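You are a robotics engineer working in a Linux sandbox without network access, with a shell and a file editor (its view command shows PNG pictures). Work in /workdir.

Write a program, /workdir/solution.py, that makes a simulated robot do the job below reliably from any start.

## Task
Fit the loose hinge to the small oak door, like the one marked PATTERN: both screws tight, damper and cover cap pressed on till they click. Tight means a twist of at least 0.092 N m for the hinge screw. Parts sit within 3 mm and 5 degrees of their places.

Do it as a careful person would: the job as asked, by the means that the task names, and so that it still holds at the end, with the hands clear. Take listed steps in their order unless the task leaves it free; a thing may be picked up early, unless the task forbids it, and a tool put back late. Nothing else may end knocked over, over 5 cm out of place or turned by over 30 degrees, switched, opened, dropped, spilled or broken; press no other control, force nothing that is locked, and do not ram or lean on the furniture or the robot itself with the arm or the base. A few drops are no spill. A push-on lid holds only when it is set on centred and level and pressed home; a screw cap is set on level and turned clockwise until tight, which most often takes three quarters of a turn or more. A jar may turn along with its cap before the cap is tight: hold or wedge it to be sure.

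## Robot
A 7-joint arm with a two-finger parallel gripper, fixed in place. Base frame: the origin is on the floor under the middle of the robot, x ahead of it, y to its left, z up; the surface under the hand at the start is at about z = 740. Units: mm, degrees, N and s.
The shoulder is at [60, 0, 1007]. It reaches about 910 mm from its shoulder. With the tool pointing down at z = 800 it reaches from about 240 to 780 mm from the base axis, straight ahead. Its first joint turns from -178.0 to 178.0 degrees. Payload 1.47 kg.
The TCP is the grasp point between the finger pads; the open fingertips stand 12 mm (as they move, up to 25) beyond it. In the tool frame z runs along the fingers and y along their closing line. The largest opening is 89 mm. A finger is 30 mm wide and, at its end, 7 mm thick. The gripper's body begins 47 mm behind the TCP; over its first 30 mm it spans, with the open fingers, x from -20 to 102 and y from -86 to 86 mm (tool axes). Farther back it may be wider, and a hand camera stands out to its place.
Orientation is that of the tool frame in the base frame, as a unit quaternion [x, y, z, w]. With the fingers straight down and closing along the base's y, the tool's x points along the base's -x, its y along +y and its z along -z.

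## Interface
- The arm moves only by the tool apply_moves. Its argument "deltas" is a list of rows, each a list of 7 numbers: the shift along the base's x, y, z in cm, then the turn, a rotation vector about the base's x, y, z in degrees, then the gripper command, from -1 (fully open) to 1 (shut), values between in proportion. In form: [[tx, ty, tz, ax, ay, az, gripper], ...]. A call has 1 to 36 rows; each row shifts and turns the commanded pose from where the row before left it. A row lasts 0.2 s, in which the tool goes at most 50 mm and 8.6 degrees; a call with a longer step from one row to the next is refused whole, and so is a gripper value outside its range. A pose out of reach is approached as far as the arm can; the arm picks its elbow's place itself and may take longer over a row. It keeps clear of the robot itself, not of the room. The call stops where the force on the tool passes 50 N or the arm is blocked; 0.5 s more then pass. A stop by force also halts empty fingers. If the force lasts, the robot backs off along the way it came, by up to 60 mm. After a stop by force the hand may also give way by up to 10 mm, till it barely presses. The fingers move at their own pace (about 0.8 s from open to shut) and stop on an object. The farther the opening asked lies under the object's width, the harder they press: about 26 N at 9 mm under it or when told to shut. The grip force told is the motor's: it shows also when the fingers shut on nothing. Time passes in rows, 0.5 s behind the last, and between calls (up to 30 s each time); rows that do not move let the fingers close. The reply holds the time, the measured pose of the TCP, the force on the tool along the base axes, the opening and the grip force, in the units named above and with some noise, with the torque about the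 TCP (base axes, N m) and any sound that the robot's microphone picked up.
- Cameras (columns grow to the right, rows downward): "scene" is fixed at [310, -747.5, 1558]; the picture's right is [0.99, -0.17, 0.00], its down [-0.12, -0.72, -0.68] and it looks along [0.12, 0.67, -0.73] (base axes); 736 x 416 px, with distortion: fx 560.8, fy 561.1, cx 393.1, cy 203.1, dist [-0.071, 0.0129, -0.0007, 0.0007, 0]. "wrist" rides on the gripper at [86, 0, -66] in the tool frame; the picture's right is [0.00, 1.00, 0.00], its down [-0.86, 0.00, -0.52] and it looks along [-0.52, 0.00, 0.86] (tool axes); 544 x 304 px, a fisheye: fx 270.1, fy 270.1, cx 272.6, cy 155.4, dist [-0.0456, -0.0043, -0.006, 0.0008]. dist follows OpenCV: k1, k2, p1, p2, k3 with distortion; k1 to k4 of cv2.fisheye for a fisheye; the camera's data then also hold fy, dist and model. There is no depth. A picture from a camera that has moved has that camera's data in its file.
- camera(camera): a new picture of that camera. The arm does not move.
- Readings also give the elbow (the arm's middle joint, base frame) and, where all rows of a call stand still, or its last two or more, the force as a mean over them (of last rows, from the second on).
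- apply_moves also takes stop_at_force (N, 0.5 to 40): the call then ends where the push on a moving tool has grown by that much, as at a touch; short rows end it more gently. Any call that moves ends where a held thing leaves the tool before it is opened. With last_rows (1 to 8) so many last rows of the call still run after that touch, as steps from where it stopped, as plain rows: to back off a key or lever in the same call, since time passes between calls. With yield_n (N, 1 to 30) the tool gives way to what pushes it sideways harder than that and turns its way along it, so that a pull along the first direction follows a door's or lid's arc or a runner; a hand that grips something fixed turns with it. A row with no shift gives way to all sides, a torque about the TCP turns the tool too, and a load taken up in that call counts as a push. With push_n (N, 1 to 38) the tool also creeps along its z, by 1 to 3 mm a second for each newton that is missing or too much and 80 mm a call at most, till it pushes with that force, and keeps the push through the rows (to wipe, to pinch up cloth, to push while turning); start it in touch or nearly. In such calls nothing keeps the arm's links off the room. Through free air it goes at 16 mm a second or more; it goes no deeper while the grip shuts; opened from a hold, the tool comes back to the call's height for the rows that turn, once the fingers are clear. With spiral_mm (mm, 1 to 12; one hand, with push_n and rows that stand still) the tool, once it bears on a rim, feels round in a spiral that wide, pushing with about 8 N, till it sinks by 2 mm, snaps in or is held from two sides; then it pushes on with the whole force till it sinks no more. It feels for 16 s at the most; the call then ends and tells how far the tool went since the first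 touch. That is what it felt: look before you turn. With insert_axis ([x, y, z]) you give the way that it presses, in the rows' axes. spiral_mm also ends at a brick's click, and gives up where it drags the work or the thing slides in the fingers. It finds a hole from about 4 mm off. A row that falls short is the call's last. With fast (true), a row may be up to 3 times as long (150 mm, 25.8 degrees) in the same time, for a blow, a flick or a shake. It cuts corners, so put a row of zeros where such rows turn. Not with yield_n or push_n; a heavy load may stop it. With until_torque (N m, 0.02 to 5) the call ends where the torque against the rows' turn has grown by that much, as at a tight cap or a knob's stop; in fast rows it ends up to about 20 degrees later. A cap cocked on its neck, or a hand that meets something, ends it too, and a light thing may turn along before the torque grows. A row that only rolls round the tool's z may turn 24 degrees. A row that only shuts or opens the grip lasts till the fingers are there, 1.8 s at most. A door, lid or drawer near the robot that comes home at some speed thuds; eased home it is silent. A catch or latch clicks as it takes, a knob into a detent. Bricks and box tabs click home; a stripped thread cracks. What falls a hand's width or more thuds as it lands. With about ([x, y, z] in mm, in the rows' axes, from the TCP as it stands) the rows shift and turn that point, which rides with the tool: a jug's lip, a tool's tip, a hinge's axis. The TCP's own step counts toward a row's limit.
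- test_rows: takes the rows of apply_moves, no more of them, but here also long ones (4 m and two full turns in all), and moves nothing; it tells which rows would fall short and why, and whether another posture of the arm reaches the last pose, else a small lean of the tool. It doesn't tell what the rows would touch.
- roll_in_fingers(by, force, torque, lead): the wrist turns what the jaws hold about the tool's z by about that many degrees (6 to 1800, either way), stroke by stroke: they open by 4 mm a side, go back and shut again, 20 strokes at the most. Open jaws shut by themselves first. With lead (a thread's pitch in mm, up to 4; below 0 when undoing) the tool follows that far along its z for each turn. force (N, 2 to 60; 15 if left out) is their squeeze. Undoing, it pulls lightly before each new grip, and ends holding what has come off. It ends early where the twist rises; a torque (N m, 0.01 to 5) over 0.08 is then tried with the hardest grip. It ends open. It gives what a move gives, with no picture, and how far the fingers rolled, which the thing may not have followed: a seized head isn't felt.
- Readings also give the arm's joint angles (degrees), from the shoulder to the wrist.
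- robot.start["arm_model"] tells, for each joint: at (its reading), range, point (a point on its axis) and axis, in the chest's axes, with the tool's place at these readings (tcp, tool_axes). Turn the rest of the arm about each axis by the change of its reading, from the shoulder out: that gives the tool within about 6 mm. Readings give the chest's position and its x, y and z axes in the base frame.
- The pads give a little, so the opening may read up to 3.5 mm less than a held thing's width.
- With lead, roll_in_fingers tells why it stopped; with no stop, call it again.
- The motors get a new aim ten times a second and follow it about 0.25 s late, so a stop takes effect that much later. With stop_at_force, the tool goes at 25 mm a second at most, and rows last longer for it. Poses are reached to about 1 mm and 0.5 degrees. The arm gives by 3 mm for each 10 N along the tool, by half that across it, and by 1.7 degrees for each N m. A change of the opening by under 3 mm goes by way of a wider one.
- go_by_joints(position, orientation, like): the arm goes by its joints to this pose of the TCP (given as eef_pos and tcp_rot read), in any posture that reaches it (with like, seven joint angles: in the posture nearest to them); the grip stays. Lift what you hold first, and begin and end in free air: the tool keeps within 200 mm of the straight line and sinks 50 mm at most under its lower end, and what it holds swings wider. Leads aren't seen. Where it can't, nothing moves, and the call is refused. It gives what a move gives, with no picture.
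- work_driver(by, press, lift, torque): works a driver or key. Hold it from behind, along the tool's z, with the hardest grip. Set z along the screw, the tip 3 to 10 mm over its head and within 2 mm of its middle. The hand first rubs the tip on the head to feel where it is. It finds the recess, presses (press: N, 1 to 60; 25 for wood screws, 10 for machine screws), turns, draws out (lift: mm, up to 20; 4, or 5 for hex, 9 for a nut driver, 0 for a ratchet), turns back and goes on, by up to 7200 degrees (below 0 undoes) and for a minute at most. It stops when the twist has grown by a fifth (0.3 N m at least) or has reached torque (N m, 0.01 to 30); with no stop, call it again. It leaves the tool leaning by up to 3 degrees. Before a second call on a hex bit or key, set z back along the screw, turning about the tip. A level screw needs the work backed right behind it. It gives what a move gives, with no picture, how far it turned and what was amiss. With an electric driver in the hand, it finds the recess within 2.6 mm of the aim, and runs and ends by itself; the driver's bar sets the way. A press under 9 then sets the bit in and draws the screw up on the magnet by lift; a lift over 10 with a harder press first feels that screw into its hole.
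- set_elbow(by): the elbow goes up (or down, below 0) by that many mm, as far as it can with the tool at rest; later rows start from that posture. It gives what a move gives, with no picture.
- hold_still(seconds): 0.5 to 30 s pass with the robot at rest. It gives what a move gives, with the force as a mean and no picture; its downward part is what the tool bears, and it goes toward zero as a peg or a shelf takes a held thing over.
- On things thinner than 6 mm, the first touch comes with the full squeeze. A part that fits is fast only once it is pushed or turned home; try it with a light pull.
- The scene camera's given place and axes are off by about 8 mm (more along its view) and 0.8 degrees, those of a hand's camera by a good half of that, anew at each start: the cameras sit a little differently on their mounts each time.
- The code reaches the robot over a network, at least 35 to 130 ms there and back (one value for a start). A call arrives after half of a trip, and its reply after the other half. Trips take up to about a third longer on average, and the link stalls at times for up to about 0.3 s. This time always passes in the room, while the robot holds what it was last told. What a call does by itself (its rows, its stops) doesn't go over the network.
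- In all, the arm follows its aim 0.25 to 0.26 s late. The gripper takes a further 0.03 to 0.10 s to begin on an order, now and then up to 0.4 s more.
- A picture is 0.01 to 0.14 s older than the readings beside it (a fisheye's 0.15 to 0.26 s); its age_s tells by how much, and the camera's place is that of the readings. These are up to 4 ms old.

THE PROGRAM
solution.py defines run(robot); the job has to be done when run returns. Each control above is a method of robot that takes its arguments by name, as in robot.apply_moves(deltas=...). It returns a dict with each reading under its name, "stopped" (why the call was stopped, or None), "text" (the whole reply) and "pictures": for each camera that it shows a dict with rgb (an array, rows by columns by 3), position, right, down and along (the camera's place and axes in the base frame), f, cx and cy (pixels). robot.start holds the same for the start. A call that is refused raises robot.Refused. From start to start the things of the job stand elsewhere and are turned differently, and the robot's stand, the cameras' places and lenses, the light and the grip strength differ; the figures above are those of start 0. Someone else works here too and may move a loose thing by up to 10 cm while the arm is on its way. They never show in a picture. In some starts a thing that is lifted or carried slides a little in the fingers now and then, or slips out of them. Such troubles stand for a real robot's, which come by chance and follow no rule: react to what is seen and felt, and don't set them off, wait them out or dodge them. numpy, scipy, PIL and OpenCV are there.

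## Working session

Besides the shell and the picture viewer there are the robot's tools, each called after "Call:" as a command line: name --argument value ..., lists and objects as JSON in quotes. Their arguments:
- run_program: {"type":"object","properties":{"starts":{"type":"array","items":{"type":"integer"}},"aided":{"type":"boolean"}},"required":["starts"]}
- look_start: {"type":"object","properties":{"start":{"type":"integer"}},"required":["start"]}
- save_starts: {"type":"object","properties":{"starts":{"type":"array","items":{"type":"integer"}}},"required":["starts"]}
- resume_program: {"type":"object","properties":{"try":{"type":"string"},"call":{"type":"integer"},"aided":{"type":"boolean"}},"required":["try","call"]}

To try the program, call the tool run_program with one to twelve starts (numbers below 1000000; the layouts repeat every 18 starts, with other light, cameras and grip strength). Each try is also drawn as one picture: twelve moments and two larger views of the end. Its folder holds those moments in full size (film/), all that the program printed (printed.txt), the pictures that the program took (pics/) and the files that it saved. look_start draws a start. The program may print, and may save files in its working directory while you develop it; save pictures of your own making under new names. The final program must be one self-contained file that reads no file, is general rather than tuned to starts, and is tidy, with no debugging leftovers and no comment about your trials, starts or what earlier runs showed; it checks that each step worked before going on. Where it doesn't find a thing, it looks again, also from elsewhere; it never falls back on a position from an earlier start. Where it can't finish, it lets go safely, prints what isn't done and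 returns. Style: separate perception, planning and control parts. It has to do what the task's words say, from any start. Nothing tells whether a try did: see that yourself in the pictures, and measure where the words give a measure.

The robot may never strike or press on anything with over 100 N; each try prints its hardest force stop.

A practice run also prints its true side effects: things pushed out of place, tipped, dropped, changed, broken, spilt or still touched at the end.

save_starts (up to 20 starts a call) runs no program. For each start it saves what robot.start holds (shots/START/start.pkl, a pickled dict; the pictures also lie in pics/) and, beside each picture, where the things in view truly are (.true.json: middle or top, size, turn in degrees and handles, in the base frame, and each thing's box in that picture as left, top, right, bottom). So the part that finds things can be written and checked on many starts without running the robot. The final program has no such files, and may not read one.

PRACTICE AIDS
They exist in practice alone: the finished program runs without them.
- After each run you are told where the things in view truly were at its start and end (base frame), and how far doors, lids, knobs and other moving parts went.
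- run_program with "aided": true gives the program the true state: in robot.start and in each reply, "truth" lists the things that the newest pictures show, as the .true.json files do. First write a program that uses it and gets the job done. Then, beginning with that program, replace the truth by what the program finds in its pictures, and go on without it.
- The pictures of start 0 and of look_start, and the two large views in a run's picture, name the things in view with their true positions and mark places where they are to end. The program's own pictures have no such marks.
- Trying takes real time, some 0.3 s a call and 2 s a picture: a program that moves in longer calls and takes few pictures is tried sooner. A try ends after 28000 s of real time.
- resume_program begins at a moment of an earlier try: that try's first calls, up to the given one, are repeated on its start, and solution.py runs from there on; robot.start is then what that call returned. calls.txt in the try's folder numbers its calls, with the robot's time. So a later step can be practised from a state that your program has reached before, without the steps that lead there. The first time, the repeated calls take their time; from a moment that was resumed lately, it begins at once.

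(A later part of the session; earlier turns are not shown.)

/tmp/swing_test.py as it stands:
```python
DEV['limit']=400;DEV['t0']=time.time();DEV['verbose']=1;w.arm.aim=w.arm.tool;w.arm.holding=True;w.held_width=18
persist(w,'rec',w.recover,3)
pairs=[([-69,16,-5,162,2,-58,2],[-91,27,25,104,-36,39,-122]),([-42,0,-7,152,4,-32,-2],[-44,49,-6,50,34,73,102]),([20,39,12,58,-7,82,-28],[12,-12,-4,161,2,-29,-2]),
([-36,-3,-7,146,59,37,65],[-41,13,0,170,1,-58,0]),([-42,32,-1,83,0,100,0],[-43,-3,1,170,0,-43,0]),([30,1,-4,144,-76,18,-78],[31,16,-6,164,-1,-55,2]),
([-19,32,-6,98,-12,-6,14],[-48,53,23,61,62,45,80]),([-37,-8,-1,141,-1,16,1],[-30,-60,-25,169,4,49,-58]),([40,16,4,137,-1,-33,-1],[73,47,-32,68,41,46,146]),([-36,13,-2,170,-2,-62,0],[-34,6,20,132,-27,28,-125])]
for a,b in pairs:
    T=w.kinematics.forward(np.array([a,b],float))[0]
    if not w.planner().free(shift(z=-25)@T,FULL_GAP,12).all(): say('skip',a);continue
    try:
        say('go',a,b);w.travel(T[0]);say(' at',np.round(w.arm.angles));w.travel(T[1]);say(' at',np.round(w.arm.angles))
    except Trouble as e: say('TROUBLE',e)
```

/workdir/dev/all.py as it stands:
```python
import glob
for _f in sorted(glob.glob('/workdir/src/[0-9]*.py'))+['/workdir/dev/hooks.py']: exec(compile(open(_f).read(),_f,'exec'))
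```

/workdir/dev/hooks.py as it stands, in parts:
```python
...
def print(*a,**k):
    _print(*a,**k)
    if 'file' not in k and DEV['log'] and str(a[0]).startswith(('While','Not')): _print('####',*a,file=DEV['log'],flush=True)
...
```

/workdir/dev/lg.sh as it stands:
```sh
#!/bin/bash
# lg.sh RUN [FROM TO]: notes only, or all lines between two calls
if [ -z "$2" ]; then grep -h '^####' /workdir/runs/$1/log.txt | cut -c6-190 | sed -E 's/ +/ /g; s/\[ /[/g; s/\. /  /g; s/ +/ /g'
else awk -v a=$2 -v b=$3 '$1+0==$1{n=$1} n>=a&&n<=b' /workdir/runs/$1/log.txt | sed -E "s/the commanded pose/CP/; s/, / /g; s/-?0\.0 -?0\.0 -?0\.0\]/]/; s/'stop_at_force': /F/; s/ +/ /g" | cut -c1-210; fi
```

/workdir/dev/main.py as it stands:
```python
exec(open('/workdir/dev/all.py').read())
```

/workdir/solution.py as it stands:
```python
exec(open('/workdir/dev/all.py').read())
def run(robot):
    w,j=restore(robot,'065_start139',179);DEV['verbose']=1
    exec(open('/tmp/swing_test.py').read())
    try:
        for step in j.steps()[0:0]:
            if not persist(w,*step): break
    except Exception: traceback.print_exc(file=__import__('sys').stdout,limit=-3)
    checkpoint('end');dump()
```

```bash
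cd /workdir; head -28 runs/067_start139/log.txt | cut -c1-250 | sed -E 's/F \[.*gap/gap/'; dev/lg.sh 067_start139 209 223
```

```text
#### [179] == rec clock 225.1 real 0
180 226.3 apply 3 [0.0, 0.0, 0.0, 0.0, 0.0, 0.0]  -> [-64.7, -337.4, 359.8] hd 30 gap 18.1 q [-35, 70, -96, 32, -90, -36, 78] 
181 227.4 apply 3 [-7.0, 9.7, 15.0, 0.0, 0.0, 0.0]  -> [-71.1, -327.8, 373.9] hd 30 gap 18.1 q [-28, 67, -93, 46, -85, -36, 65] 
#### [181] REFUSED go_by_joints it found no way there; nothing moved
#### [181] REFUSED go_by_joints it found no way there; nothing moved
#### [181] REFUSED go_by_joints it found no way there; nothing moved
182 230.3 apply 6 [-92.4, -82.1, 47.3, -12.8, 2.5, -10.9]  -> [-163.8, -408.1, 420.0] hd 26 gap 18.1 q [-40, 71, -104, 33, -92, -28, 80] 
#### [182] REFUSED go_by_joints it found no way there; nothing moved
183 231.1 apply 6 [-94.4, -5.4, -107.7, 18.5, 18.7, -14.5]  -> [-164.8, -408.1, 419.7] hd 26 gap 18.1 q [-40, 70, -104, 33, -92, -29, 80] ['out of reach, approached as far as the arm can: row 1 (row 1: the arm is stretched
#### While trying to rec: the arm did not get there (out of reach).
184 232.2 apply 3 [0.0, 0.0, 0.0, 0.0, 0.0, 0.0]  -> [-164.7, -408.3, 419.5] hd 26 gap 18.1 q [-40, 70, -104, 33, -92, -28, 80] 
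185 233.4 apply 3 [-5.5, 10.7, 15.0, 0.0, 0.0, 0.0]  -> [-169.9, -397.7, 435.2] hd 26 gap 18.1 q [-33, 70, -105, 49, -77, -30, 60] 
#### [185] REFUSED go_by_joints it found no way there; nothing moved
#### [185] REFUSED go_by_joints it found no way there; nothing moved
#### [185] REFUSED go_by_joints it found no way there; nothing moved
186 236.2 apply 6 [-121.5, -59.1, 25.8, -6.2, 2.9, -14.3]  -> [-292.0, -458.9, 459.1] hd 16 gap 18.1 q [-39, 53, -69, 60, -79, -3, 20] 
187 238.4 go_by 1 [0, 0, 0, 0, 0, 0]  -> [-367.3, -440.9, 318.2] hd 17 gap 18.1 q [-38, 45, -52, 82, -37, 13, -47] 
188 241.9 go_by 1 [0, 0, 0, 0, 0, 0]  -> [-182.6, 31.6, 77.9] hd 112 gap 18.1 q [-42, 20, 1, 116, 7, 57, -158] 
189 243.4 apply 5 [0.0, 0.0, -25.0, 0.0, 0.0, 0.0] {'stop_at_force': 6} -> [-182.4, 31.4, 52.7] hd 112 gap 18.1 q [-42, 23, 1, 116, 8, 54, -158] 
190 244.4 apply 2 [0.0, 0.0, -6.0, 0.0, 0.0, 0.0] {'stop_at_force': 6} -> [-182.5, 31.4, 47.9] hd 112 gap 18.1 q [-42, 23, 1, 116, 8, 53, -158] 
191 247.1 apply 18 [-0.0, 0.1, -10.5, -0.0, 0.0, 0.1] {'stop_at_force': 3} -> [-183.1, 31.9, 41.3] hd 112 gap 18.1 q [-42, 24, 1, 117, 8, 52, -159] ['stopped in row 11: force r']
#### [191] lower hinge 0.4 [0.48 0.6 ] 
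192 248.1 apply 1 [0.0, 0.0, 0.0, 0.0, 0.0, 0.0]  -> [-183.2, 31.9, 41.3] hd 112 gap 28.0 q [-42, 24, 1, 117, 8, 52, -159] 
193 249.2 apply 3 [-0.0, -0.0, 32.0, 0.0, 0.0, 0.0]  -> [-182.2, 31.8, 73.2] hd 112 gap 28.0 q [-42, 20, 1, 116, 7, 56, -158] 
194 250.4 apply 3 [0.0, 0.0, 0.0, 0.0, 0.0, 0.0]  -> [-182.0, 31.6, 73.2] hd 112 gap 28.0 q [-42, 21, 1, 116, 7, 56, -158] 
195 251.6 apply 1 [0.0, 0.0, 0.0, 0.0, 0.0, 0.0]  -> [-182.0, 31.6, 73.2] hd 112 gap 36.0 q [-42, 21, 1, 116, 7, 56, -158] 
196 252.5 apply 2 [0.0, 0.0, 15.0, 0.0, 0.0, 0.0]  -> [-182.3, 32.0, 88.3] hd 112 gap 36.6 q [-42, 19, 1, 115, 7, 58, -158] 
#### [196] go [-69, 16, -5, 162, 2, -58, 2] [-91, 27, 25, 104, -36, 39, -122]
209 290.0 go_by 1 [0 0 0 0 0 0] -> [-133.8 518.3 113.1] hd 25 F [0.4 -0.7 -1.2] Mz 0.1 gap 35.9 q [24 16 1 164 0 -55 0] 
#### [209] at [ 24. 16. 1. 164. 0. -55. -0.]
#### [209] go [-19 32 -6 98 -12 -6 14] [-48 53 23 61 62 45 80]
210 292.1 go_by 1 [0 0 0 0 0 0] -> [155.5 32.4 251.1] hd -24 F [-0.2 0.0 0.0] Mz 0.03 gap 35.9 q [-18 32 -6 98 -5 -6 8] 
#### [210] at [-18. 32. -6. 98. -5. -6. 8.]
211 293.0 apply 1 [0.0 0.0 25.0 ] -> [152.6 32.9 276.8] hd -24 F [-0.8 -0.6 0.0] Mz -0.01 gap 35.9 q [-19 29 -5 98 -6 -3 7] 
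212 295.4 go_by 1 [0 0 0 0 0 0] -> [183.8 -21.3 276.4] hd -157 F [-0.4 0.4 -1.2] Mz 0.0 gap 35.9 q [-40 50 8 59 73 51 80] 
213 296.3 apply 1 [0.0 0.0 -20.0 ] -> [184.2 -19.6 256.5] hd -157 F [0.3 -1.0 -0.2] Mz 0.02 gap 36.3 q [-40 52 8 60 74 50 78] 
#### [213] at [-40. 52. 8. 60. 74. 50. 78.]
#### [213] go [-37 -8 -1 141 -1 16 1] [-30 -60 -25 169 4 49 -58]
214 298.7 go_by 1 [0 0 0 0 0 0] -> [-144.5 13.6 216.1] hd -38 F [-0.1 0.8 0.2] Mz -0.04 gap 36.1 q [-37 -8 -1 141 -1 16 1] 
#### [214] at [-37. -8. -1. 141. -1. 16. 1.]
#### [214] REFUSED go_by_joints it found no way there; nothing moved
215 300.4 go_by 1 [0 0 0 0 0 0] -> [-263.4 62.7 223.8] hd -18 F [1.1 0.6 -0.1] Mz 0.02 gap 36.1 q [-47 -31 1 154 17 36 -40] 
#### [215] REFUSED go_by_joints it found no way there; nothing moved
216 301.5 go_by 1 [0 0 0 0 0 0] -> [-299.9 106.5 220.4] hd -6 F [0.0 0.3 0.2] Mz 0.03 gap 36.1 q [-49 -44 -2 161 23 45 -58] 
#### [216] REFUSED go_by_joints it found no way there; nothing moved
217 302.8 apply 3 [-18.5 48.1 -4.5 -0.8 -5.6 14.4] -> [-318.3 154.8 215.7] hd 9 F [0.5 0.0 -0.6] Mz 0.01 gap 36.3 q [-44 -56 -10 169 22 52 -72] 
#### [217] at [-44. -56. -10. 169. 22. 52. -72.]
#### [217] go [40 16 4 137 -1 -33 -1] [73 47 -32 68 41 46 146]
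218 305.4 go_by 1 [0 0 0 0 0 0] -> [-110.4 750.0 207.9] hd 45 F [1.3 0.7 0.6] Mz 0.0 gap 36.1 q [42 16 2 137 -2 -33 0] 
#### [218] at [ 42. 16. 2. 137. -2. -33. 0.]
219 309.4 go_by 1 [0 0 0 0 0 0] -> [-102.0 950.4 206.9] hd -113 F [-0.2 -0.5 0.2] Mz -0.03 gap 36.1 q [53 42 1 70 10 40 160] 
#### [219] at [ 53. 42. 1. 70. 10. 40. 160.]
#### [219] go [-36 13 -2 170 -2 -62 0] [-34 6 20 132 -27 28 -125]
220 313.5 go_by 1 [0 0 0 0 0 0] -> [-203.3 68.5 132.7] hd -36 F [0.0 0.5 -0.9] Mz 0.02 gap 36.1 q [-32 13 -6 170 -2 -62 1] 
#### [220] at [-32. 13. -6. 170. -2. -62. 1.]
221 314.3 apply 1 [0.0 0.0 25.0 ] -> [-204.2 68.6 158.8] hd -36 F [-0.1 -0.3 1.0] Mz -0.01 gap 36.3 q [-31 4 -7 172 -2 -55 0] 
222 317.7 go_by 1 [0 0 0 0 0 0] -> [-55.7 185.3 157.6] hd 133 F [0.3 0.8 0.0] Mz 0.02 gap 35.7 q [-22 3 8 131 -22 30 -129] 
223 318.4 apply 1 [0.0 0.0 -22.4 ] -> [-57.0 184.8 134.8] hd 133 F [-0.3 0.0 -0.6] Mz 0.02 gap 36.5 q [-22 6 8 132 -24 27 -127] 
#### [223] at [ -22. 6. 8. 132. -24. 27. -127.]
#### [223] == end clock 318.4 real 41
```

```bash
cd /workdir; cat src/*.py > solution.py; python3 -c "import solution; print(solution.run)"; cp solution.py solution_068.py; rm -rf __pycache__
```

```text
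<function run at 0x7fa028ed07c0>
```

Call:
run_program --starts '[155,156,157,158,159,160,161,162,163,164,165,166]'

```text
start 155: the program ran to its end; ended at 881 s after 442 calls; force stops 0; side effects: none; picture: runs/068_start155/film.png
truly, at the start (base frame, mm): loose cup hinge middle [641.0, 53.0, 762.0], turned 30.0 degrees; hinge screw middle [561.0, -466.0, 748.0], turned 83.0 degrees; hinge screw middle [451.0, -465.0, 748.0], turned 40.0 degrees; clip-on damper middle [394.0, -200.0, 750.0], turned 167.0 degrees; hinge cover cap middle [401.0, -108.0, 746.0], turned -116.0 degrees
truly, at the end (base frame, mm): loose cup hinge middle [568.0, -275.0, 776.0], turned -90.0 degrees; hinge screw middle [610.0, -251.0, 768.0], turned 121.0 degrees; hinge screw middle [611.0, -299.0, 768.0], turned 11.0 degrees; clip-on damper middle [582.0, -275.0, 795.0], turned -90.0 degrees; hinge cover cap middle [535.0, -275.0, 791.0], turned 90.0 degrees
While trying to press the cover cap on: it slipped out of the fingers.
The hinge is fitted.

start 156: the program ran to its end; ended at 798 s after 398 calls; force stops 0; side effects: none; picture: runs/068_start156/film.png
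truly, at the start (base frame, mm): loose cup hinge middle [623.0, 222.0, 753.0], turned 28.0 degrees; hinge screw middle [397.0, -189.0, 748.0], turned 120.0 degrees; hinge screw middle [622.0, -306.0, 748.0], turned -173.0 degrees; clip-on damper middle [432.0, 8.0, 750.0], turned 148.0 degrees; hinge cover cap middle [756.0, 160.0, 746.0], turned 14.0 degrees
truly, at the end (base frame, mm): loose cup hinge middle [518.0, -125.0, 776.0], turned -90.0 degrees; clip-on damper middle [532.0, -125.0, 795.0], turned -90.0 degrees; hinge cover cap middle [485.0, -125.0, 791.0], turned 90.0 degrees
The hinge is fitted.

start 157: the program ran to its end; ended at 824 s after 422 calls; force stops 0; side effects: none; picture: runs/068_start157/film.png
truly, at the start (base frame, mm): loose cup hinge middle [631.0, 17.0, 755.0], turned -38.0 degrees; clip-on damper middle [529.0, -11.0, 750.0], turned 73.0 degrees; hinge cover cap middle [417.0, -149.0, 746.0], turned -116.0 degrees; orange cross screwdriver middle [639.0, -455.0, 833.0], turned 0.0 degrees
truly, at the end (base frame, mm): loose cup hinge middle [568.0, -325.0, 776.0], turned -90.0 degrees; hinge screw middle [611.0, -349.0, 768.0], turned -147.0 degrees; clip-on damper middle [582.0, -325.0, 795.0], turned -90.0 degrees; hinge cover cap middle [535.0, -325.0, 791.0], turned -90.0 degrees; orange cross screwdriver middle [639.0, -455.0, 833.0], turned 0.0 degrees
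The hinge is fitted.

start 158: the program ran to its end; ended at 839 s after 455 calls; force stops 0; side effects: none; picture: runs/068_start158/film.png
truly, at the start (base frame, mm): loose cup hinge middle [546.0, -471.0, 755.0], turned 169.0 degrees; hinge screw middle [18.0, -559.0, 748.0], turned 167.0 degrees; clip-on damper middle [270.0, -419.0, 750.0], turned 9.0 degrees; hinge cover cap middle [200.0, -356.0, 746.0], turned -88.0 degrees; orange cross screwdriver middle [166.0, -738.0, 833.0], turned -45.0 degrees; yellow plug middle [86.0, -780.0, 746.0], turned 139.0 degrees; red plug middle [45.0, -822.0, 746.0], turned -180.0 degrees
truly, at the end (base frame, mm): loose cup hinge middle [207.0, -597.0, 776.0], turned -135.0 degrees; clip-on damper middle [217.0, -606.0, 795.0], turned -135.0 degrees; hinge cover cap middle [183.0, -573.0, 791.0], turned -135.0 degrees; orange cross screwdriver middle [167.0, -738.0, 833.0], turned -44.0 degrees; yellow plug middle [86.0, -780.0, 746.0], turned 139.0 degrees; red plug middle [45.0, -822.0, 746.0], turned -180.0 degrees
While trying to set the first screw: the fingers did not get hold of the screw.
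The hinge is fitted.

start 159: the program ran to its end; ended at 768 s after 389 calls; force stops 0; side effects: none; picture: runs/068_start159/film.png
truly, at the start (base frame, mm): loose cup hinge middle [703.0, 130.0, 751.0], turned -116.0 degrees; hinge screw middle [603.0, -425.0, 748.0], turned 60.0 degrees; hinge screw middle [465.0, -314.0, 748.0], turned -111.0 degrees; clip-on damper middle [441.0, -60.0, 750.0], turned 106.0 degrees; hinge cover cap middle [660.0, 6.0, 746.0], turned 137.0 degrees; orange cross screwdriver middle [809.0, -330.0, 833.0], turned 45.0 degrees
truly, at the end (base frame, mm): loose cup hinge middle [667.0, -288.0, 776.0], turned -45.0 degrees; hinge screw middle [714.0, -275.0, 768.0], turned 66.0 degrees; hinge screw middle [680.0, -241.0, 768.0], turned -42.0 degrees; clip-on damper middle [677.0, -279.0, 795.0], turned -45.0 degrees; hinge cover cap middle [644.0, -312.0, 791.0], turned -45.0 degrees; orange cross screwdriver middle [808.0, -329.0, 833.0], turned 45.0 degrees
The hinge is fitted.

start 160: the program ran to its end; ended at 1001 s after 498 calls; force stops 0; side effects: none; picture: runs/068_start160/film.png
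truly, at the start (base frame, mm): loose cup hinge middle [404.0, 147.0, 751.0], turned -64.0 degrees; hinge screw middle [416.0, -209.0, 748.0], turned 72.0 degrees; hinge screw middle [746.0, -62.0, 748.0], turned -86.0 degrees; clip-on damper middle [517.0, 302.0, 750.0], turned 180.0 degrees; hinge cover cap middle [698.0, 357.0, 746.0], turned -85.0 degrees
truly, at the end (base frame, mm): loose cup hinge middle [518.0, -26.0, 776.0], turned -89.0 degrees; clip-on damper middle [531.0, -26.0, 795.0], turned -89.0 degrees; hinge cover cap middle [484.0, -27.0, 791.0], turned -89.0 degrees
The hinge is fitted.

start 161: the program ran to its end; ended at 741 s after 555 calls; force stops 0; side effects: none; picture: runs/068_start161/film.png
truly, at the start (base frame, mm): loose cup hinge middle [794.0, 131.0, 751.0], turned 122.0 degrees; hinge screw middle [435.0, -378.0, 748.0], turned -118.0 degrees; hinge screw middle [462.0, -380.0, 748.0], turned 162.0 degrees; clip-on damper middle [465.0, 101.0, 750.0], turned -150.0 degrees; hinge cover cap middle [509.0, 207.0, 746.0], turned -30.0 degrees; orange cross screwdriver middle [589.0, -305.0, 833.0], turned 0.0 degrees; yellow plug middle [562.0, -391.0, 746.0], turned -176.0 degrees; red plug middle [563.0, -450.0, 746.0], turned -135.0 degrees
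truly, at the end (base frame, mm): loose cup hinge middle [518.0, -175.0, 776.0], turned -90.0 degrees; hinge screw middle [512.0, -193.0, 755.0], turned -95.0 degrees; hinge screw middle [462.0, -380.0, 748.0], turned 162.0 degrees; clip-on damper middle [465.0, 101.0, 750.0], turned -150.0 degrees; hinge cover cap middle [509.0, 207.0, 746.0], turned -30.0 degrees; orange cross screwdriver middle [589.0, -305.0, 833.0], turned 0.0 degrees; yellow plug middle [562.0, -391.0, 746.0], turned -176.0 degrees; red plug middle [563.0, -450.0, 746.0], turned -135.0 degrees
While trying to set the first screw: it slipped out of the fingers.
While trying to set the first screw: the screw cannot be gripped where it is.
While trying to set the first screw: the screw cannot be gripped where it is.
While trying to set the first screw: the screw cannot be gripped where it is.
While trying to set the first screw: the screw cannot be gripped where it is.
While trying to set the first screw: the screw cannot be gripped where it is.
While trying to set the first screw: the screw cannot be gripped where it is.
While trying to set the first screw: the screw cannot be gripped where it is.
While trying to set the first screw: the screw cannot be gripped where it is.
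While trying to set the first screw: the screw cannot be gripped where it is.
While trying to set the first screw: the screw cannot be gripped where it is.
While trying to set the first screw: the screw cannot be gripped where it is.
While trying to set the first screw: the screw cannot be gripped where it is.
While trying to set the first screw: the screw cannot be gripped where it is.
While trying to set the first screw: the screw cannot be gripped where it is.
Not done: set the first screw, set the second screw, square the hinge, tighten the screws, put the screwdriver back, check the fixed hinge, press the damper on, press the cover cap on.

start 162: the program ran to its end; ended at 788 s after 404 calls; force stops 0; side effects: none; picture: runs/068_start162/film.png
truly, at the start (base frame, mm): loose cup hinge middle [778.0, 46.0, 752.0], turned 144.0 degrees; hinge screw middle [442.0, -249.0, 748.0], turned -101.0 degrees; hinge screw middle [452.0, -327.0, 748.0], turned 121.0 degrees; clip-on damper middle [378.0, -204.0, 750.0], turned 170.0 degrees; hinge cover cap middle [430.0, -141.0, 746.0], turned 5.0 degrees; orange cross screwdriver middle [639.0, -455.0, 833.0], turned 0.0 degrees
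truly, at the end (base frame, mm): loose cup hinge middle [568.0, -325.0, 776.0], turned -90.0 degrees; hinge screw middle [611.0, -349.0, 768.0], turned -155.0 degrees; hinge screw middle [610.0, -301.0, 768.0], turned 153.0 degrees; clip-on damper middle [582.0, -325.0, 795.0], turned -89.0 degrees; hinge cover cap middle [535.0, -325.0, 791.0], turned 90.0 degrees; orange cross screwdriver middle [639.0, -456.0, 833.0], turned 0.0 degrees
The hinge is fitted.

start 163: the program ran to its end; ended at 797 s after 399 calls; force stops 0; side effects: none; picture: runs/068_start163/film.png
truly, at the start (base frame, mm): loose cup hinge middle [502.0, 500.0, 762.0], turned -85.0 degrees; hinge screw middle [614.0, 143.0, 748.0], turned -26.0 degrees; hinge screw middle [696.0, 10.0, 748.0], turned -110.0 degrees; clip-on damper middle [523.0, 163.0, 750.0], turned 126.0 degrees; hinge cover cap middle [413.0, 383.0, 746.0], turned -48.0 degrees
truly, at the end (base frame, mm): loose cup hinge middle [667.0, 207.0, 776.0], turned -45.0 degrees; hinge screw middle [680.0, 254.0, 768.0], turned 164.0 degrees; hinge screw middle [714.0, 220.0, 768.0], turned -147.0 degrees; clip-on damper middle [676.0, 217.0, 795.0], turned -45.0 degrees; hinge cover cap middle [643.0, 184.0, 791.0], turned 135.0 degrees
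The hinge is fitted.

start 164: the program ran to its end; ended at 1862 s after 990 calls; force stops 0; side effects: none; picture: runs/068_start164/film.png
truly, at the start (base frame, mm): loose cup hinge middle [690.0, 367.0, 762.0], turned -65.0 degrees; hinge screw middle [716.0, -67.0, 743.0], turned -15.0 degrees; clip-on damper middle [480.0, 366.0, 750.0], turned -15.0 degrees; hinge cover cap middle [556.0, 391.0, 746.0], turned -169.0 degrees; orange cross screwdriver middle [639.0, -105.0, 833.0], turned 0.0 degrees
truly, at the end (base frame, mm): loose cup hinge middle [568.0, 25.0, 776.0], turned -90.0 degrees; clip-on damper middle [582.0, 25.0, 795.0], turned -90.0 degrees; hinge cover cap middle [535.0, 25.0, 791.0], turned 90.0 degrees; orange cross screwdriver middle [641.0, -105.0, 833.0], turned 0.0 degrees
While trying to set the second screw: it slipped out of the fingers.
While trying to tighten the screws: the screwdriver does not go into place.
While trying to press the damper on: it slipped out of the fingers.
The hinge is fitted.

start 165: the program ran to its end; ended at 1153 s after 553 calls; force stops 0; side effects: none; picture: runs/068_start165/film.png
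truly, at the start (base frame, mm): loose cup hinge middle [435.0, 267.0, 751.0], turned -104.0 degrees; hinge screw middle [642.0, 261.0, 748.0], turned -17.0 degrees; hinge screw middle [723.0, 194.0, 748.0], turned -67.0 degrees; clip-on damper middle [266.0, 617.0, 750.0], turned -149.0 degrees; hinge cover cap middle [566.0, 266.0, 746.0], turned 137.0 degrees
truly, at the end (base frame, mm): loose cup hinge middle [675.0, 369.0, 776.0], turned 0.0 degrees; hinge screw middle [651.0, 411.0, 768.0], turned -132.0 degrees; hinge screw middle [699.0, 411.0, 768.0], turned -96.0 degrees; clip-on damper middle [675.0, 382.0, 795.0], turned 0.0 degrees; hinge cover cap middle [675.0, 335.0, 791.0], turned 0.0 degrees
The hinge is fitted.

start 166: the program ran to its end; ended at 957 s after 484 calls; force stops 0; side effects: none; picture: runs/068_start166/film.png
truly, at the start (base frame, mm): loose cup hinge middle [569.0, -128.0, 754.0], turned -9.0 degrees; hinge screw middle [480.0, -367.0, 748.0], turned 34.0 degrees; hinge screw middle [455.0, -589.0, 748.0], turned -38.0 degrees; clip-on damper middle [471.0, -433.0, 750.0], turned 8.0 degrees; hinge cover cap middle [473.0, -306.0, 746.0], turned -176.0 degrees
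truly, at the end (base frame, mm): loose cup hinge middle [568.0, -374.0, 776.0], turned -90.0 degrees; hinge screw middle [610.0, -351.0, 768.0], turned 30.0 degrees; hinge screw middle [610.0, -399.0, 768.0], turned -61.0 degrees; clip-on damper middle [581.0, -374.0, 795.0], turned -90.0 degrees; hinge cover cap middle [534.0, -374.0, 791.0], turned 90.0 degrees
While trying to seat the hinge: the fingers did not get down to the hinge.
While trying to seat the hinge: the fingers did not get hold of the hinge.
The hinge is fitted.
```

View /workdir/runs/068_start161/film.png

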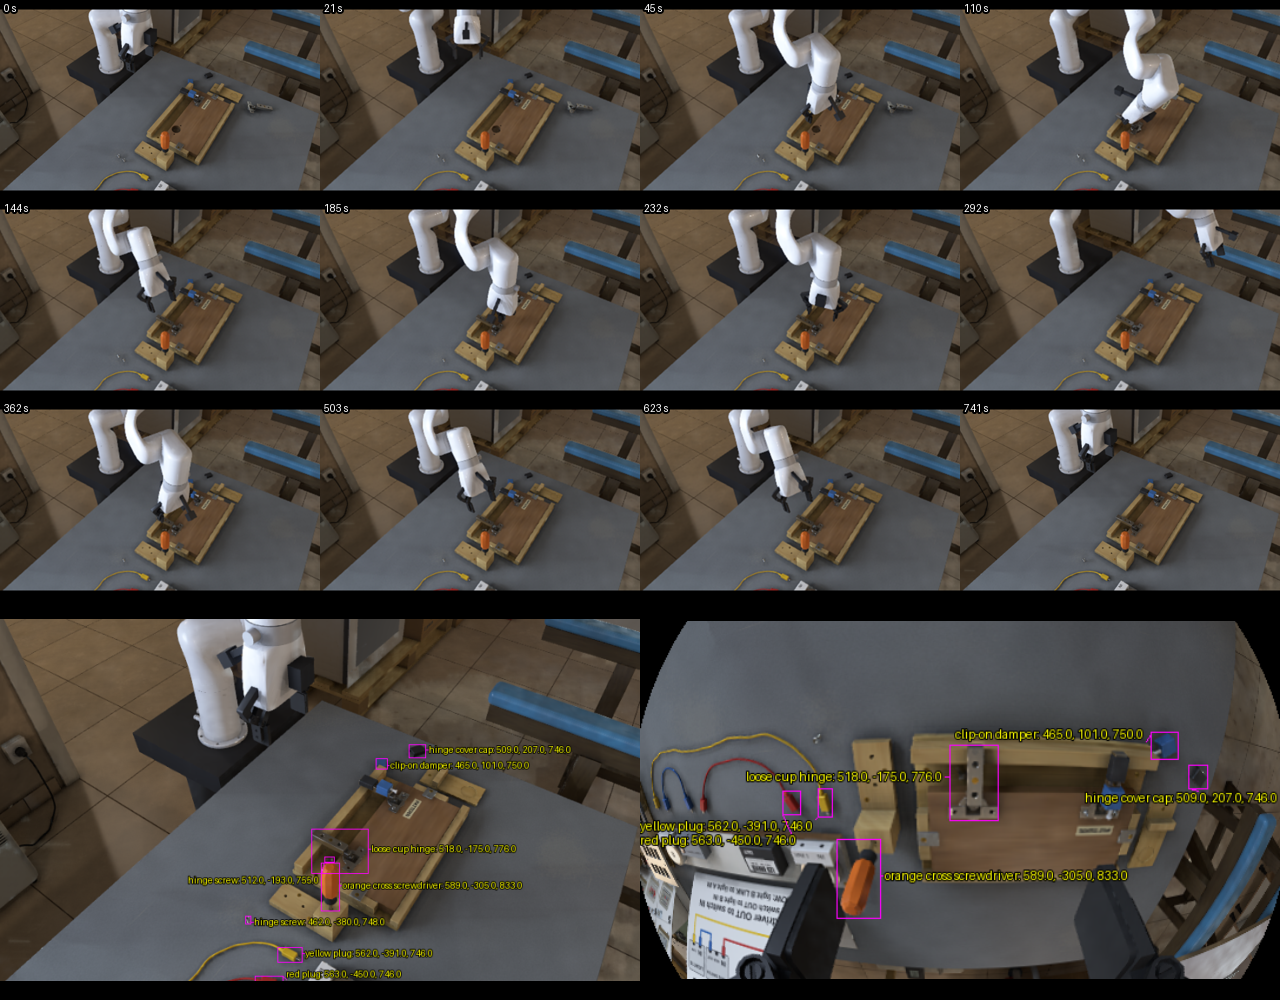

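```bash
cd /workdir; cat src/10_shapes.py; ls runs/068_start161/pics | wc -l; grep -n -i "left\|slip" runs/068_start161/calls.txt | head; sed -n 1,5p runs/068_start161/calls.txt
```

```text
# ======================================================================================================================
# Shapes of the things
# ======================================================================================================================

@dataclass(frozen=True, eq=False)
class Shape:
    """Boxes (x0, x1, y0, y1, z0, z1), level rings (x, y, z, radius) and rods (end, end, radius) in a thing's frame.

    The bulk is made of further rods, which take up room but give no reliable edges; the hull, if there is one, is a
    part with facets.
    """
    name: str
    boxes: tuple = ()
    rings: tuple = ()
    rods: tuple = ()
    bulk: tuple = ()
    hull: ConvexHull = None
    spacing: float = 2.0

    @cache
    def cloud(self, spacing=1.2):
        """Points that fill the shape."""
        points = [box_points(box, spacing) for box in self.boxes]
        for first, last, radius in self.rods + self.bulk:
            ring = circle(np.subtract(last, first), 1, spacing / radius)[0]
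            points += [centre + size * ring for centre in line(first, last, spacing) for size in line(0, radius, spacing)]
        return np.concatenate(points)

    @cached_property
    def middle(self):
        points = self.cloud(20)
        return (points.min(0) + points.max(0)) / 2

    @cached_property
    def size(self):
        return np.ptp(self.cloud(20), axis=0).max()

    def hides(self, points, eye):
        """Which of the points lie behind the shape, seen from the eye."""
        boxes, sight = np.reshape(self.boxes, (-1, 1, 3, 2)), unit(eye - points)
        crossings = (boxes - points[..., None]) / (sight[..., None] + 1e-9)
        hidden = (crossings.max(3).min(2) > np.maximum(crossings.min(3).max(2), 0.3)).any(0)
        for first, last, radius in self.rods + self.bulk:
            length, axis = norm(np.subtract(last, first)), unit(np.subtract(last, first))
            height, climb = (points - first) @ axis, sight @ axis + 1e-9
            offset, drift = points - first - height[:, None] * axis, sight - climb[:, None] * axis
            near, far = np.sort([-height / climb, (length - height) / climb], 0)
            closest = np.clip(-(offset * drift).sum(1) / (norm(drift) ** 2 + 1e-9), np.maximum(near, 0.3), far)
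            hidden |= (far > 0.3) & (norm(offset + closest[:, None] * drift) < radius - 0.2)
        return hidden

    @cached_property
    def creases(self):
        """Points and directions of the rings and of those box edges that don't lie flat in another box's face."""
        boxes, parts = np.reshape(self.boxes, (-1, 3, 2)), []
        for box in boxes:
            for first, last in itertools.combinations(np.array(list(itertools.product(*box)), float), 2):
                if np.count_nonzero(first - last) == 1:
                    points, directions = stroke(first, last, self.spacing)
                    round_about = points[:, None, None] + box_points((-0.01, 0.01) * 3, 1)[:, None]
                    filled = ((round_about > boxes[..., 0]) & (round_about < boxes[..., 1])).all(3).any(2).sum(1)
                    parts.append((points[filled % 4 > 0], directions[filled % 4 > 0]))
        for *centre, radius in self.rings:
            ring, directions = circle(Z, radius, 2)
            parts.append((ring + centre, directions))
        return parts

    def outline(self, eye):
        """Points on the edges that show from the eye, and the edges' directions there."""
        parts = list(self.creases)
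        for *ends, radius in self.rods:
            first, last = np.array(ends, float)
            side = radius * unit(np.cross(last - first, eye - first))
            for end, other, offset in ((first, last, side), (last, first, -side)):
                ring, directions = circle(end - other, radius, self.spacing)
                shown = ((eye - end) @ (end - other) > 0) | (ring @ (eye - end) > 0)
                parts += [(end + ring[shown], directions[shown]), stroke(end + offset, other + offset, self.spacing)]
        points, directions = map(np.concatenate, zip(*parts))
        shown = ~self.hides(points, eye)
        parts = [(points[shown], directions[shown])] + ([] if self.hull is None else facet_edges(self.hull, eye))
        return map(np.concatenate, zip(*parts))


def line(first, last, spacing):
    return np.linspace(first, last, int(np.linalg.norm(np.subtract(last, first)) / spacing) + 2)


def stroke(first, last, spacing):
    """Points between two ends, and the direction at each."""
    points = line(first, last, spacing)
    return (points[1:] + points[:-1]) / 2, unit(np.diff(points, axis=0))


def facet_edges(hull, eye):
    """The strokes along a convex body's outline and along the level creases of its upper half, as seen from the eye."""
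    facing, upward = hull.equations @ (*eye, 1) > 0, hull.equations[:, 2]
    first, last = (hull.points[np.roll(hull.simplices, by, 1)] for by in (1, 2))
    level = (np.abs(first - last)[..., 2] < 0.1) & (first[..., 2] > hull.points[:, 2].mean())
    crease = level & (upward[:, None] > upward[hull.neighbors] + 0.01)
    shown = facing[:, None] & (crease | ~facing[hull.neighbors])
    return [stroke(*ends, 2) for ends in zip(first[shown], last[shown])]


def circle(axis, radius, spacing):
    """Points round the origin and the directions along the circle."""
    axis = unit(np.asarray(axis, float))
    angles = np.linspace(0, 360, max(12, int(2 * np.pi * radius / spacing)), endpoint=False)
    spokes = rot(angles[:, None] * axis) @ unit(np.cross(axis, Y))
    return radius * spokes, np.cross(axis, spokes)


def box_points(box, spacing):
    return lattice(*(line(low, high, spacing) for low, high in np.reshape(box, (3, 2)))).reshape(-1, 3)


def over(points, boxes, margin=0):
    """Which of the points lie over any of the boxes, widened by the margin."""
    x, y, _ = points.T
    return np.min([np.max([box[0] - x, x - box[1], box[2] - y, y - box[3]], 0) for box in boxes], 0) < margin


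# The jig's frame has its origin on the table under the door's cup hole, y towards the PATTERN hinge, z up.
TABLE_HEIGHT = 740
JIG = Shape("jig", spacing=6, rings=((0, 0, 30.5, 17.1), (6, 24, 30.5, 2.3), (6, -24, 30.5, 2.3)), boxes=(
    (-22.6, 124.8, -58.2, 238.2, 12, 30.4),   # door
    (-86, 141.3, -75.3, 255.3, 1.2, 12),      # base board
    (-85.3, -64.6, -75, 255, 12, 38.2),       # front rail
    (124.9, 140.7, -75, 255, 12, 28),         # back rail
    (10.3, 90.3, -75, -59, 12, 30.5),         # side blocks
    (10.3, 90.3, 238.8, 255, 12, 30.5),
    (38.5, 62.5, -75.3, -46, 31.5, 33.5),     # clamps
    (38.5, 62.5, 225.6, 255.3, 31.5, 33.5),
    (-84.8, 56.5, -155.3, -104.8, 1, 13.8),   # stand of the screwdriver
    (15.5, 56, -155, -105, 13.8, 60.4),
    (5, 145.8, 290, 350.6, 1.2, 6),           # rest for the hinge
    (35.2, 50.5, 290, 350.6, 6, 22.4)))
CUP_RADIUS, CUP_FLOOR, FLANGE_STEP = 17.5, 19, 3.6
TABLE = (-355, 465, -400, 425)
KEEP_OUT = ((68, 176, -600, -199, 0, 19), (69, 165, -600, -204, 0, 42), (69, 130, -600, -303, 0, 54),   # the lamp board
            (197, 415, -600, -242, 0, 330))                                                            # and its sign
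GLINTING = ((36, 65, -77, -44), (36, 65, 223, 257), (-22, 20, 144, 216))   # the clamps and the pattern's flange
# Where a part that slips out would be hard to get at: the cups, the hinges, the slot behind the front rail, the stand.
PITFALLS = ((-22, 20, -20, 20), (-22, 20, 160, 200), (-95, 25, -40, 40), (-95, 25, 140, 220), (-70, -20, -75, 255),
            (-90, 90, -190, -75), (0, 75, -170, -90))
WAYPOINTS = ((-120, -60, 0), (-120, 80, 0), (-120, 270, 0), (45, 0, 0), (45, 80, 0), (60, 260, 0), (120, -60, 0))
HINGE_PLACE, PATTERN_PLACE = shift(0, 0, 31.5), shift(0, 180, 31.5)
SCREW_PLACES = shift(6, 24, 35), shift(6, -24, 35)
DRIVER_PLACE, STAND_DEPTH = shift(35.5, -130, 6) @ turn(z=22.5), 54
SWAY = (-25, 96, -190, -70, 235, 235)   # covers the screwdriver where it sticks, leaning any way, in the mouth of its stand

# The hinge's frame has its origin in the middle of the cup, level with the flange's underside; the arm points to -x.
HINGE = Shape("hinge", rods=(((0, 0, 0), (0, 0, 0.7), 18.7),),
              bulk=(((0, 0, -11.5), (0, 0, 0), 17), ((-4, -2, 8.8), (-15, -2, 8.8), 4), ((-4, 2, 8.8), (-15, 2, 8.8), 4)),
              boxes=((-90, -15.1, -9, 9, 8.2, 21.1), (-3.2, 16.1, -32.1, -9.2, 0.6, 1.5), (-3.2, 16.1, 9.2, 32.1, 0.6, 1.5),
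                     (10.8, 16.1, -9.2, 9.2, 0.6, 1.5)),
              rings=((-31, 0, 21.1, 3.5), (-70, 0, 21.1, 3.5), (-50, 0, 21.4, 3.6), (6, 24, 1.5, 2.7), (6, -24, 1.5, 2.7)))
SCREW = Shape("screw", rods=(((0, 0, -15), (0, 0, -1.5), 2.6), ((0, 0, -1.5), (0, 0, 1.6), 4.6)), spacing=1)
DAMPER = Shape("damper", rods=(((14, 0, 15), (27, 0, 15), 2.8), ((27, 0, 15), (30, 0, 15), 4.3)), boxes=(
    (-13.9, 13.9, -11.9, 11.9, 9.6, 20.3), (-13.9, 13.9, -11.9, -9.6, 0, 9.6), (-13.9, 13.9, 9.6, 11.9, 0, 9.6)))
CAP = Shape("cover cap", boxes=(
    (-16.8, 16.8, -11.8, 11.8, 8.6, 12.3), (-16.8, 16.8, -11.8, -9.9, 0, 8.6), (-16.8, 16.8, 9.9, 11.8, 0, 8.6)))
HANDLE = np.array([rot(angle * Z) @ (radius, 0, z) for angle in np.arange(22.5, 360, 45)
                   for z, radius in ((101.8, 12.4), (112, 14.4), (161.2, 14.7), (171.4, 11.9), (174.4, 7))])
DRIVER = Shape("screwdriver", rods=(((0, 0, 0), (0, 0, 80), 2.8), ((0, 0, 82), (0, 0, 102.6), 10.3)),
               bulk=(((0, 0, 103), (0, 0, 174), 14),), hull=ConvexHull(HANDLE))
DAMPER_PLACE, CAP_PLACE = shift(-31, 0, 12.6), shift(-70, 0, 12.6)

# How each thing can rest on a level surface; upright first, upside down last.
SCREW_LYING, DRIVER_LYING, UPSIDE_DOWN = turn(y=80), turn(y=90), turn(x=180)
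CLIP_RESTS = (turn(), turn(y=-90), turn(x=90), turn(x=-90), UPSIDE_DOWN)
RESTS = {HINGE: (turn(y=-14),), SCREW: (turn(), SCREW_LYING), DAMPER: CLIP_RESTS, CAP: CLIP_RESTS, DRIVER: (DRIVER_LYING,)}

CAMERA_TILT = 31.1
CAMERA_MOUNT = shift(86, 0, -66) @ turn(y=-CAMERA_TILT) @ turn(z=90)
FULL_GAP = 89


def fingertip(gap):
    """How far the fingertips stand beyond the TCP."""
    return np.interp(gap, [24, 40, 60, FULL_GAP], [25, 24, 20.7, 12])


def finger_boxes(gap):
    tip, inner = fingertip(gap), gap / 2
    return [(-15, 15, *sorted((side * inner, side * (inner + thickness))), tip - far, tip - near)
            for side in (1, -1) for thickness, near, far in ((7, 0, 11), (14, 11, 42), (21, 42, 58), (42, 58, 80))]


@cache
def hand_points(gap):
    """Points of the fingers, their links, the gripper's body with its camera, and the wrist."""
    links = 58 + gap / 3
    body = ((-9, 9, -links, links, -77, -40), (-32, 32, -56, 56, -100, -46), (-40, 40, -56, 56, -185, -100),
            (-61, -30, -20, 20, -125, -84), (37, 114, -16, 16, -135, -66), (-41, 41, -41, 41, -300, -185))
    return np.concatenate([box_points(box, 4 + (box[3] - box[2]) / 3) for box in finger_boxes(gap)]
                          + [box_points(box, 21) for box in body])


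298
1 0.1 s camera
2 3.4 s go_by_joints
3 4.2 s apply_moves
4 4.3 s camera
5 7.6 s go_by_joints
```

```bash
cd /workdir; (cat dev/main.py; echo "DEV['limit']=330") > solution.py
```

```text
(no output)
```

Call:
run_program --starts '[161]' --aided true

```text
start 161: the program ran to its end; ended at 505 s after 297 calls; force stops 0; side effects: none; picture: runs/069_start161/film.png
truly, at the start (base frame, mm): loose cup hinge middle [794.0, 131.0, 751.0], turned 122.0 degrees; hinge screw middle [435.0, -378.0, 748.0], turned -118.0 degrees; hinge screw middle [462.0, -380.0, 748.0], turned 162.0 degrees; clip-on damper middle [465.0, 101.0, 750.0], turned -150.0 degrees; hinge cover cap middle [509.0, 207.0, 746.0], turned -30.0 degrees; orange cross screwdriver middle [589.0, -305.0, 833.0], turned 0.0 degrees; yellow plug middle [562.0, -391.0, 746.0], turned -176.0 degrees; red plug middle [563.0, -450.0, 746.0], turned -135.0 degrees
truly, at the end (base frame, mm): loose cup hinge middle [518.0, -175.0, 776.0], turned -91.0 degrees; hinge screw middle [561.0, -199.0, 777.0], turned 62.0 degrees; hinge screw middle [560.0, -151.0, 770.0], turned 178.0 degrees; clip-on damper middle [465.0, 101.0, 750.0], turned -150.0 degrees; hinge cover cap middle [509.0, 207.0, 746.0], turned -30.0 degrees; orange cross screwdriver middle [589.0, -305.0, 833.0], turned 0.0 degrees; yellow plug middle [562.0, -391.0, 746.0], turned -176.0 degrees; red plug middle [563.0, -450.0, 746.0], turned -135.0 degrees; red link lead middle [505.0, -562.0, 743.0]
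While trying to set the second screw: it slipped out of the fingers.
While trying to set the second screw: it slipped out of the fingers.
While trying to set the second screw: it slipped out of the fingers.
Traceback (most recent call last):
  File "/workdir/src/50_job.py", line 141, in set_screw
    self.run_down(screw, self.holes[screw])
    ~~~~~~~~~~~~~^^^^^^^^^^^^^^^^^^^^^^^^^^
  File "/workdir/src/50_job.py", line 129, in run_down
    self.arm.move(shift(z=-4) @ back[-1], 0, *forth, 15, *back, step=4, swing=swing)
    ~~~~~~~~~~~~~^^^^^^^^^^^^^^^^^^^^^^^^^^^^^^^^^^^^^^^^^^^^^^^^^^^^^^^^^^^^^^^^^^^
  File "/workdir/src/40_arm.py", line 73, in move
    if not self._take(self.robot.apply_moves(deltas=rows, **guard), tools, bool(guard)):
                      ~~~~~~~~~~~~~~~~~~~~~~^^^^^^^^^^^^^^^^^^^^^^
  File "/workdir/dev/hooks.py", line 18, in call
    if time.time()-DEV['t0']>DEV.get('limit',2700): raise KeyError('dev time limit')
                                                    ^^^^^^^^^^^^^^^^^^^^^^^^^^^^^^^^
KeyError: 'dev time limit'
```

```bash
cd /workdir; dev/lg.sh 069_start161 | tail -62; ls runs/069_start161/*.pkl; ls runs/068_start161/pics | sed -n '1,6p'; awk '{printf "%s:%s:%s ",$1,$2,substr($4,1,1)}' runs/068_start161/calls.txt | cut -c700-2600
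```

```text
[45] == seat the hinge clock 74.7 real 77
[54] examine hinge at [238 306 11.] 1.88 [-147.7 -14.4 -0.4] mid [238.7 305.7 10.6] true [240.1 306.2 10.9] yaw 122 tilt 14
[54] grip hinge (array([-37.5, -0 , 35.2, 180 , -30 , 0 ]), 18, 16, 30)
[58] shows hinge True 1.14 mid [238.7 305.7 10.6] true [240.1 306.2 10.9] yaw 122 tilt 14
[64] shows hinge True 0.87 mid [-35.9 -1.2 59.1] true [-37.9 -0.8 57.9] yaw -90 tilt 4
[66] lower hinge 12.3 [-0.34 -0.56] 
[68] lower hinge 12.6 [0.01 -0.36] 
[71] lower hinge 11.8 [-0.02 0.14] 
[74] lower hinge 11.8 [-0.14 0.34] 
[77] lower hinge 0.7 [0.64 -0.52] 
[93] examine hinge at [-34 0 37.] 1.91 [-0.2 0.1 0.2] mid [-35.6 0.3 36.4] true [-35.9 0.2 35.9] yaw -90 tilt 0
[94] == set the first screw clock 145.9 real 126
[105] examine hinge at [-36 0 36.] 1.92 [-0.1 0.1 0.2] mid [-35.7 0.3 36.4] true [-35.9 0.2 35.9] yaw -90 tilt 0
[114] examine screw at [-94 -205 8.] 2.11 [-3 0 0.] mid [-92.4 -205.8 8.3] true [-92 -204.8 7.9] yaw 162 tilt 0
[114] grip screw (array([5.8, -1.6, 18.5, -15 , 0 , -0 ]), 9, 12, -10)
[118] shows screw True 0.59 mid [-92.4 -205.8 8.3] true [-92 -204.8 7.9] yaw 162 tilt 0
[125] shows screw True 0.33 mid [6.8 25 52.7] true [6.1 25.2 52.9] yaw -84 tilt 3
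[127] lower screw 2.5 [-0.1 -0.09] 
[129] lower screw 0.8 [0 -0.65] 
[132] bites True
[135] finger pitch 0 stroke 135
[150] proud 3.8
[157] proud 1.5
[157] == set the second screw clock 296.8 real 213
[170] examine screw at [-120 -204 8.] 1.86 [-6 0 0.] mid [-119.2 -203.7 8.3] true [-119 -202.8 7.9] yaw -118 tilt 0
[170] grip screw (array([4.2, -4.2, 18.5, -45 , 0 , -0 ]), 9, 12, -10)
[174] shows screw True 0.67 mid [-119.2 -203.7 8.3] true [-119 -202.8 7.9] yaw -118 tilt 0
While trying to set the second screw: it slipped out of the fingers.
[191] examine screw at [-90 -49 5.] 1.48 [44 80 -0.] mid [-101.5 -38.1 3.9] true [-99.9 -37.8 2.9] yaw 176 tilt 79
[191] grip screw None
[191] grip screw None
[191] grip screw (array([-23.3, 6.2, -14.4, -68.7, -64.1, 66.6]), 13, 12, 60)
While trying to set the second screw: it slipped out of the fingers.
[217] examine screw at [-103 -38 5.] 1.49 [14 80 -0.] mid [-101.9 -38.1 3.9] true [-100.9 -37.8 2.9] yaw -109 tilt 79
[217] grip screw None
[217] grip screw None
[217] grip screw (array([-23 , 1.2, -12.6, -21.9, -79.2, 21.6]), 9, 12, 43)
While trying to set the second screw: it slipped out of the fingers.
[243] examine screw at [-105 -50 5.] 1.78 [-3 80 -0.] mid [-110 -39.3 3.9] true [-108.9 -39.8 2.9] yaw 100 tilt 79
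[243] grip screw None
[243] grip screw None
[243] grip screw (array([-23 , -0.9, -12.6, 16.8, -79.6, -16.5]), 9, 12, 43)
[249] shows screw True 0.27 mid [-110 -39.3 3.9] true [-108.9 -39.8 2.9] yaw 100 tilt 79
[256] lower screw -0.0 [0.09 0.24] 
[270] examine screw at [-140 -99 4.] 1.62 [-156 80 -0.] mid [-140.6 -99.4 3.9] true [-140.9 -99.8 2.9] yaw -56 tilt 79
[270] grip screw (array([-18.6, -0 , 15.3, 180 , 20 , -0 ]), 9, 12, 60)
[276] shows screw True 0.30 mid [-140.6 -99.4 3.9] true [-140.9 -99.8 2.9] yaw -56 tilt 79
[284] shows screw True 0.29 mid [7 -23.4 52.3] true [7.1 -23.8 52.9] yaw -21 tilt 3
[286] lower screw 0.0 [-0.45 0.15] 
[289] bites True
[292] finger pitch 0 stroke 120
[297] real 332
runs/069_start161/cal.pkl
runs/069_start161/pics.pkl
runs/069_start161/state_157.pkl
runs/069_start161/state_45.pkl
runs/069_start161/state_94.pkl
000_scene.json
000_scene.png
000_wrist.json
000_wrist.png
001_scene.json
001_scene.png
4.8:a 72:115.7:a 73:118.5:a 74:119.3:a 75:120.1:a 76:126.1:a 77:127.1:a 78:128.3:a 79:129.8:a 80:134.9:g 81:136.0:a 82:137.4:a 83:138.2:a 84:138.3:c 85:140.6:g 86:141.4:a 87:141.5:c 88:143.5:g 89:144.3:a 90:144.4:c 91:148.4:g 92:149.2:a 93:149.3:c 94:150.2:a 95:152.4:g 96:153.2:a 97:154.0:a 98:154.1:c 99:156.2:g 100:156.9:a 101:157.0:c 102:161.4:g 103:163.0:a 104:163.1:c 105:165.2:g 106:166.0:a 107:166.1:c 108:168.1:g 109:168.9:a 110:169.0:c 111:171.3:a 112:173.0:g 113:173.8:a 114:173.9:c 115:176.1:a 116:177.3:a 117:178.5:a 118:184.9:a 119:186.1:a 120:187.4:a 121:188.4:a 122:192.1:g 123:193.7:a 124:194.5:a 125:194.6:c 126:196.9:g 127:197.7:a 128:197.8:c 129:199.8:g 130:200.6:a 131:200.7:c 132:205.0:g 133:205.8:a 134:205.9:c 135:208.0:g 136:208.8:a 137:208.9:c 138:210.4:g 139:211.3:a 140:211.3:c 141:214.7:g 142:215.5:a 143:215.6:c 144:219.1:g 145:219.9:a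 146:220.0:c 147:222.2:g 148:223.0:a 149:223.1:c 150:225.1:g 151:225.9:a 152:226.1:c 153:232.4:g 154:233.2:a 155:233.3:c 156:239.2:g 157:240.0:a 158:240.1:c 159:243.4:g 160:244.2:a 161:244.3:c 162:246.3:a 163:248.2:g 164:249.0:a 165:249.8:a 166:249.9:c 167:251.1:a 168:253.4:g 169:254.4:a 170:255.2:a 171:255.3:c 172:256.9:a 173:261.2:g 174:262.3:a 175:263.1:a 176:263.2:c 177:267.7:g 178:268.6:a 179:268.6:c 180:270.7:g 181:271.5:a 182:271.6:c 183:273.8:g 184:274.6:a 185:274.7:c 186:277.1:g 187:277.9:a 188:278.0:c 189:280.4:g 190:282.0:a 191:282.1:c 192:284.3:g 193:285.1:a 194:285.2:c 195:288.0:g 196:288.8:a 197:288.9:c 198:291.7:g 199:292.5:a 200:292.6:c 201:294.7:g 202:296.3:a 203:296.4:c 204:298.8:g 205:299.6:a 206:299.7:c 207:307.2:g 208:308.0:a 209:308.1:c 210:309.0:a 211:311.1:g 212:311.9:a 213:312.8:a 214:312.9:c 215:314.9:g 216:315.7:a 217:315.8:c 218:319.2:a 219:322.2:g 220:323.1:a 221:325.1:a 222:328.9:a 223:329.7:a 224:332.3:a 225:333.1:a 226:336.4:g 227:337.9:a 228:338.8:a 229:338.8:c 230:339.9:a 231:343.5:g 232
```

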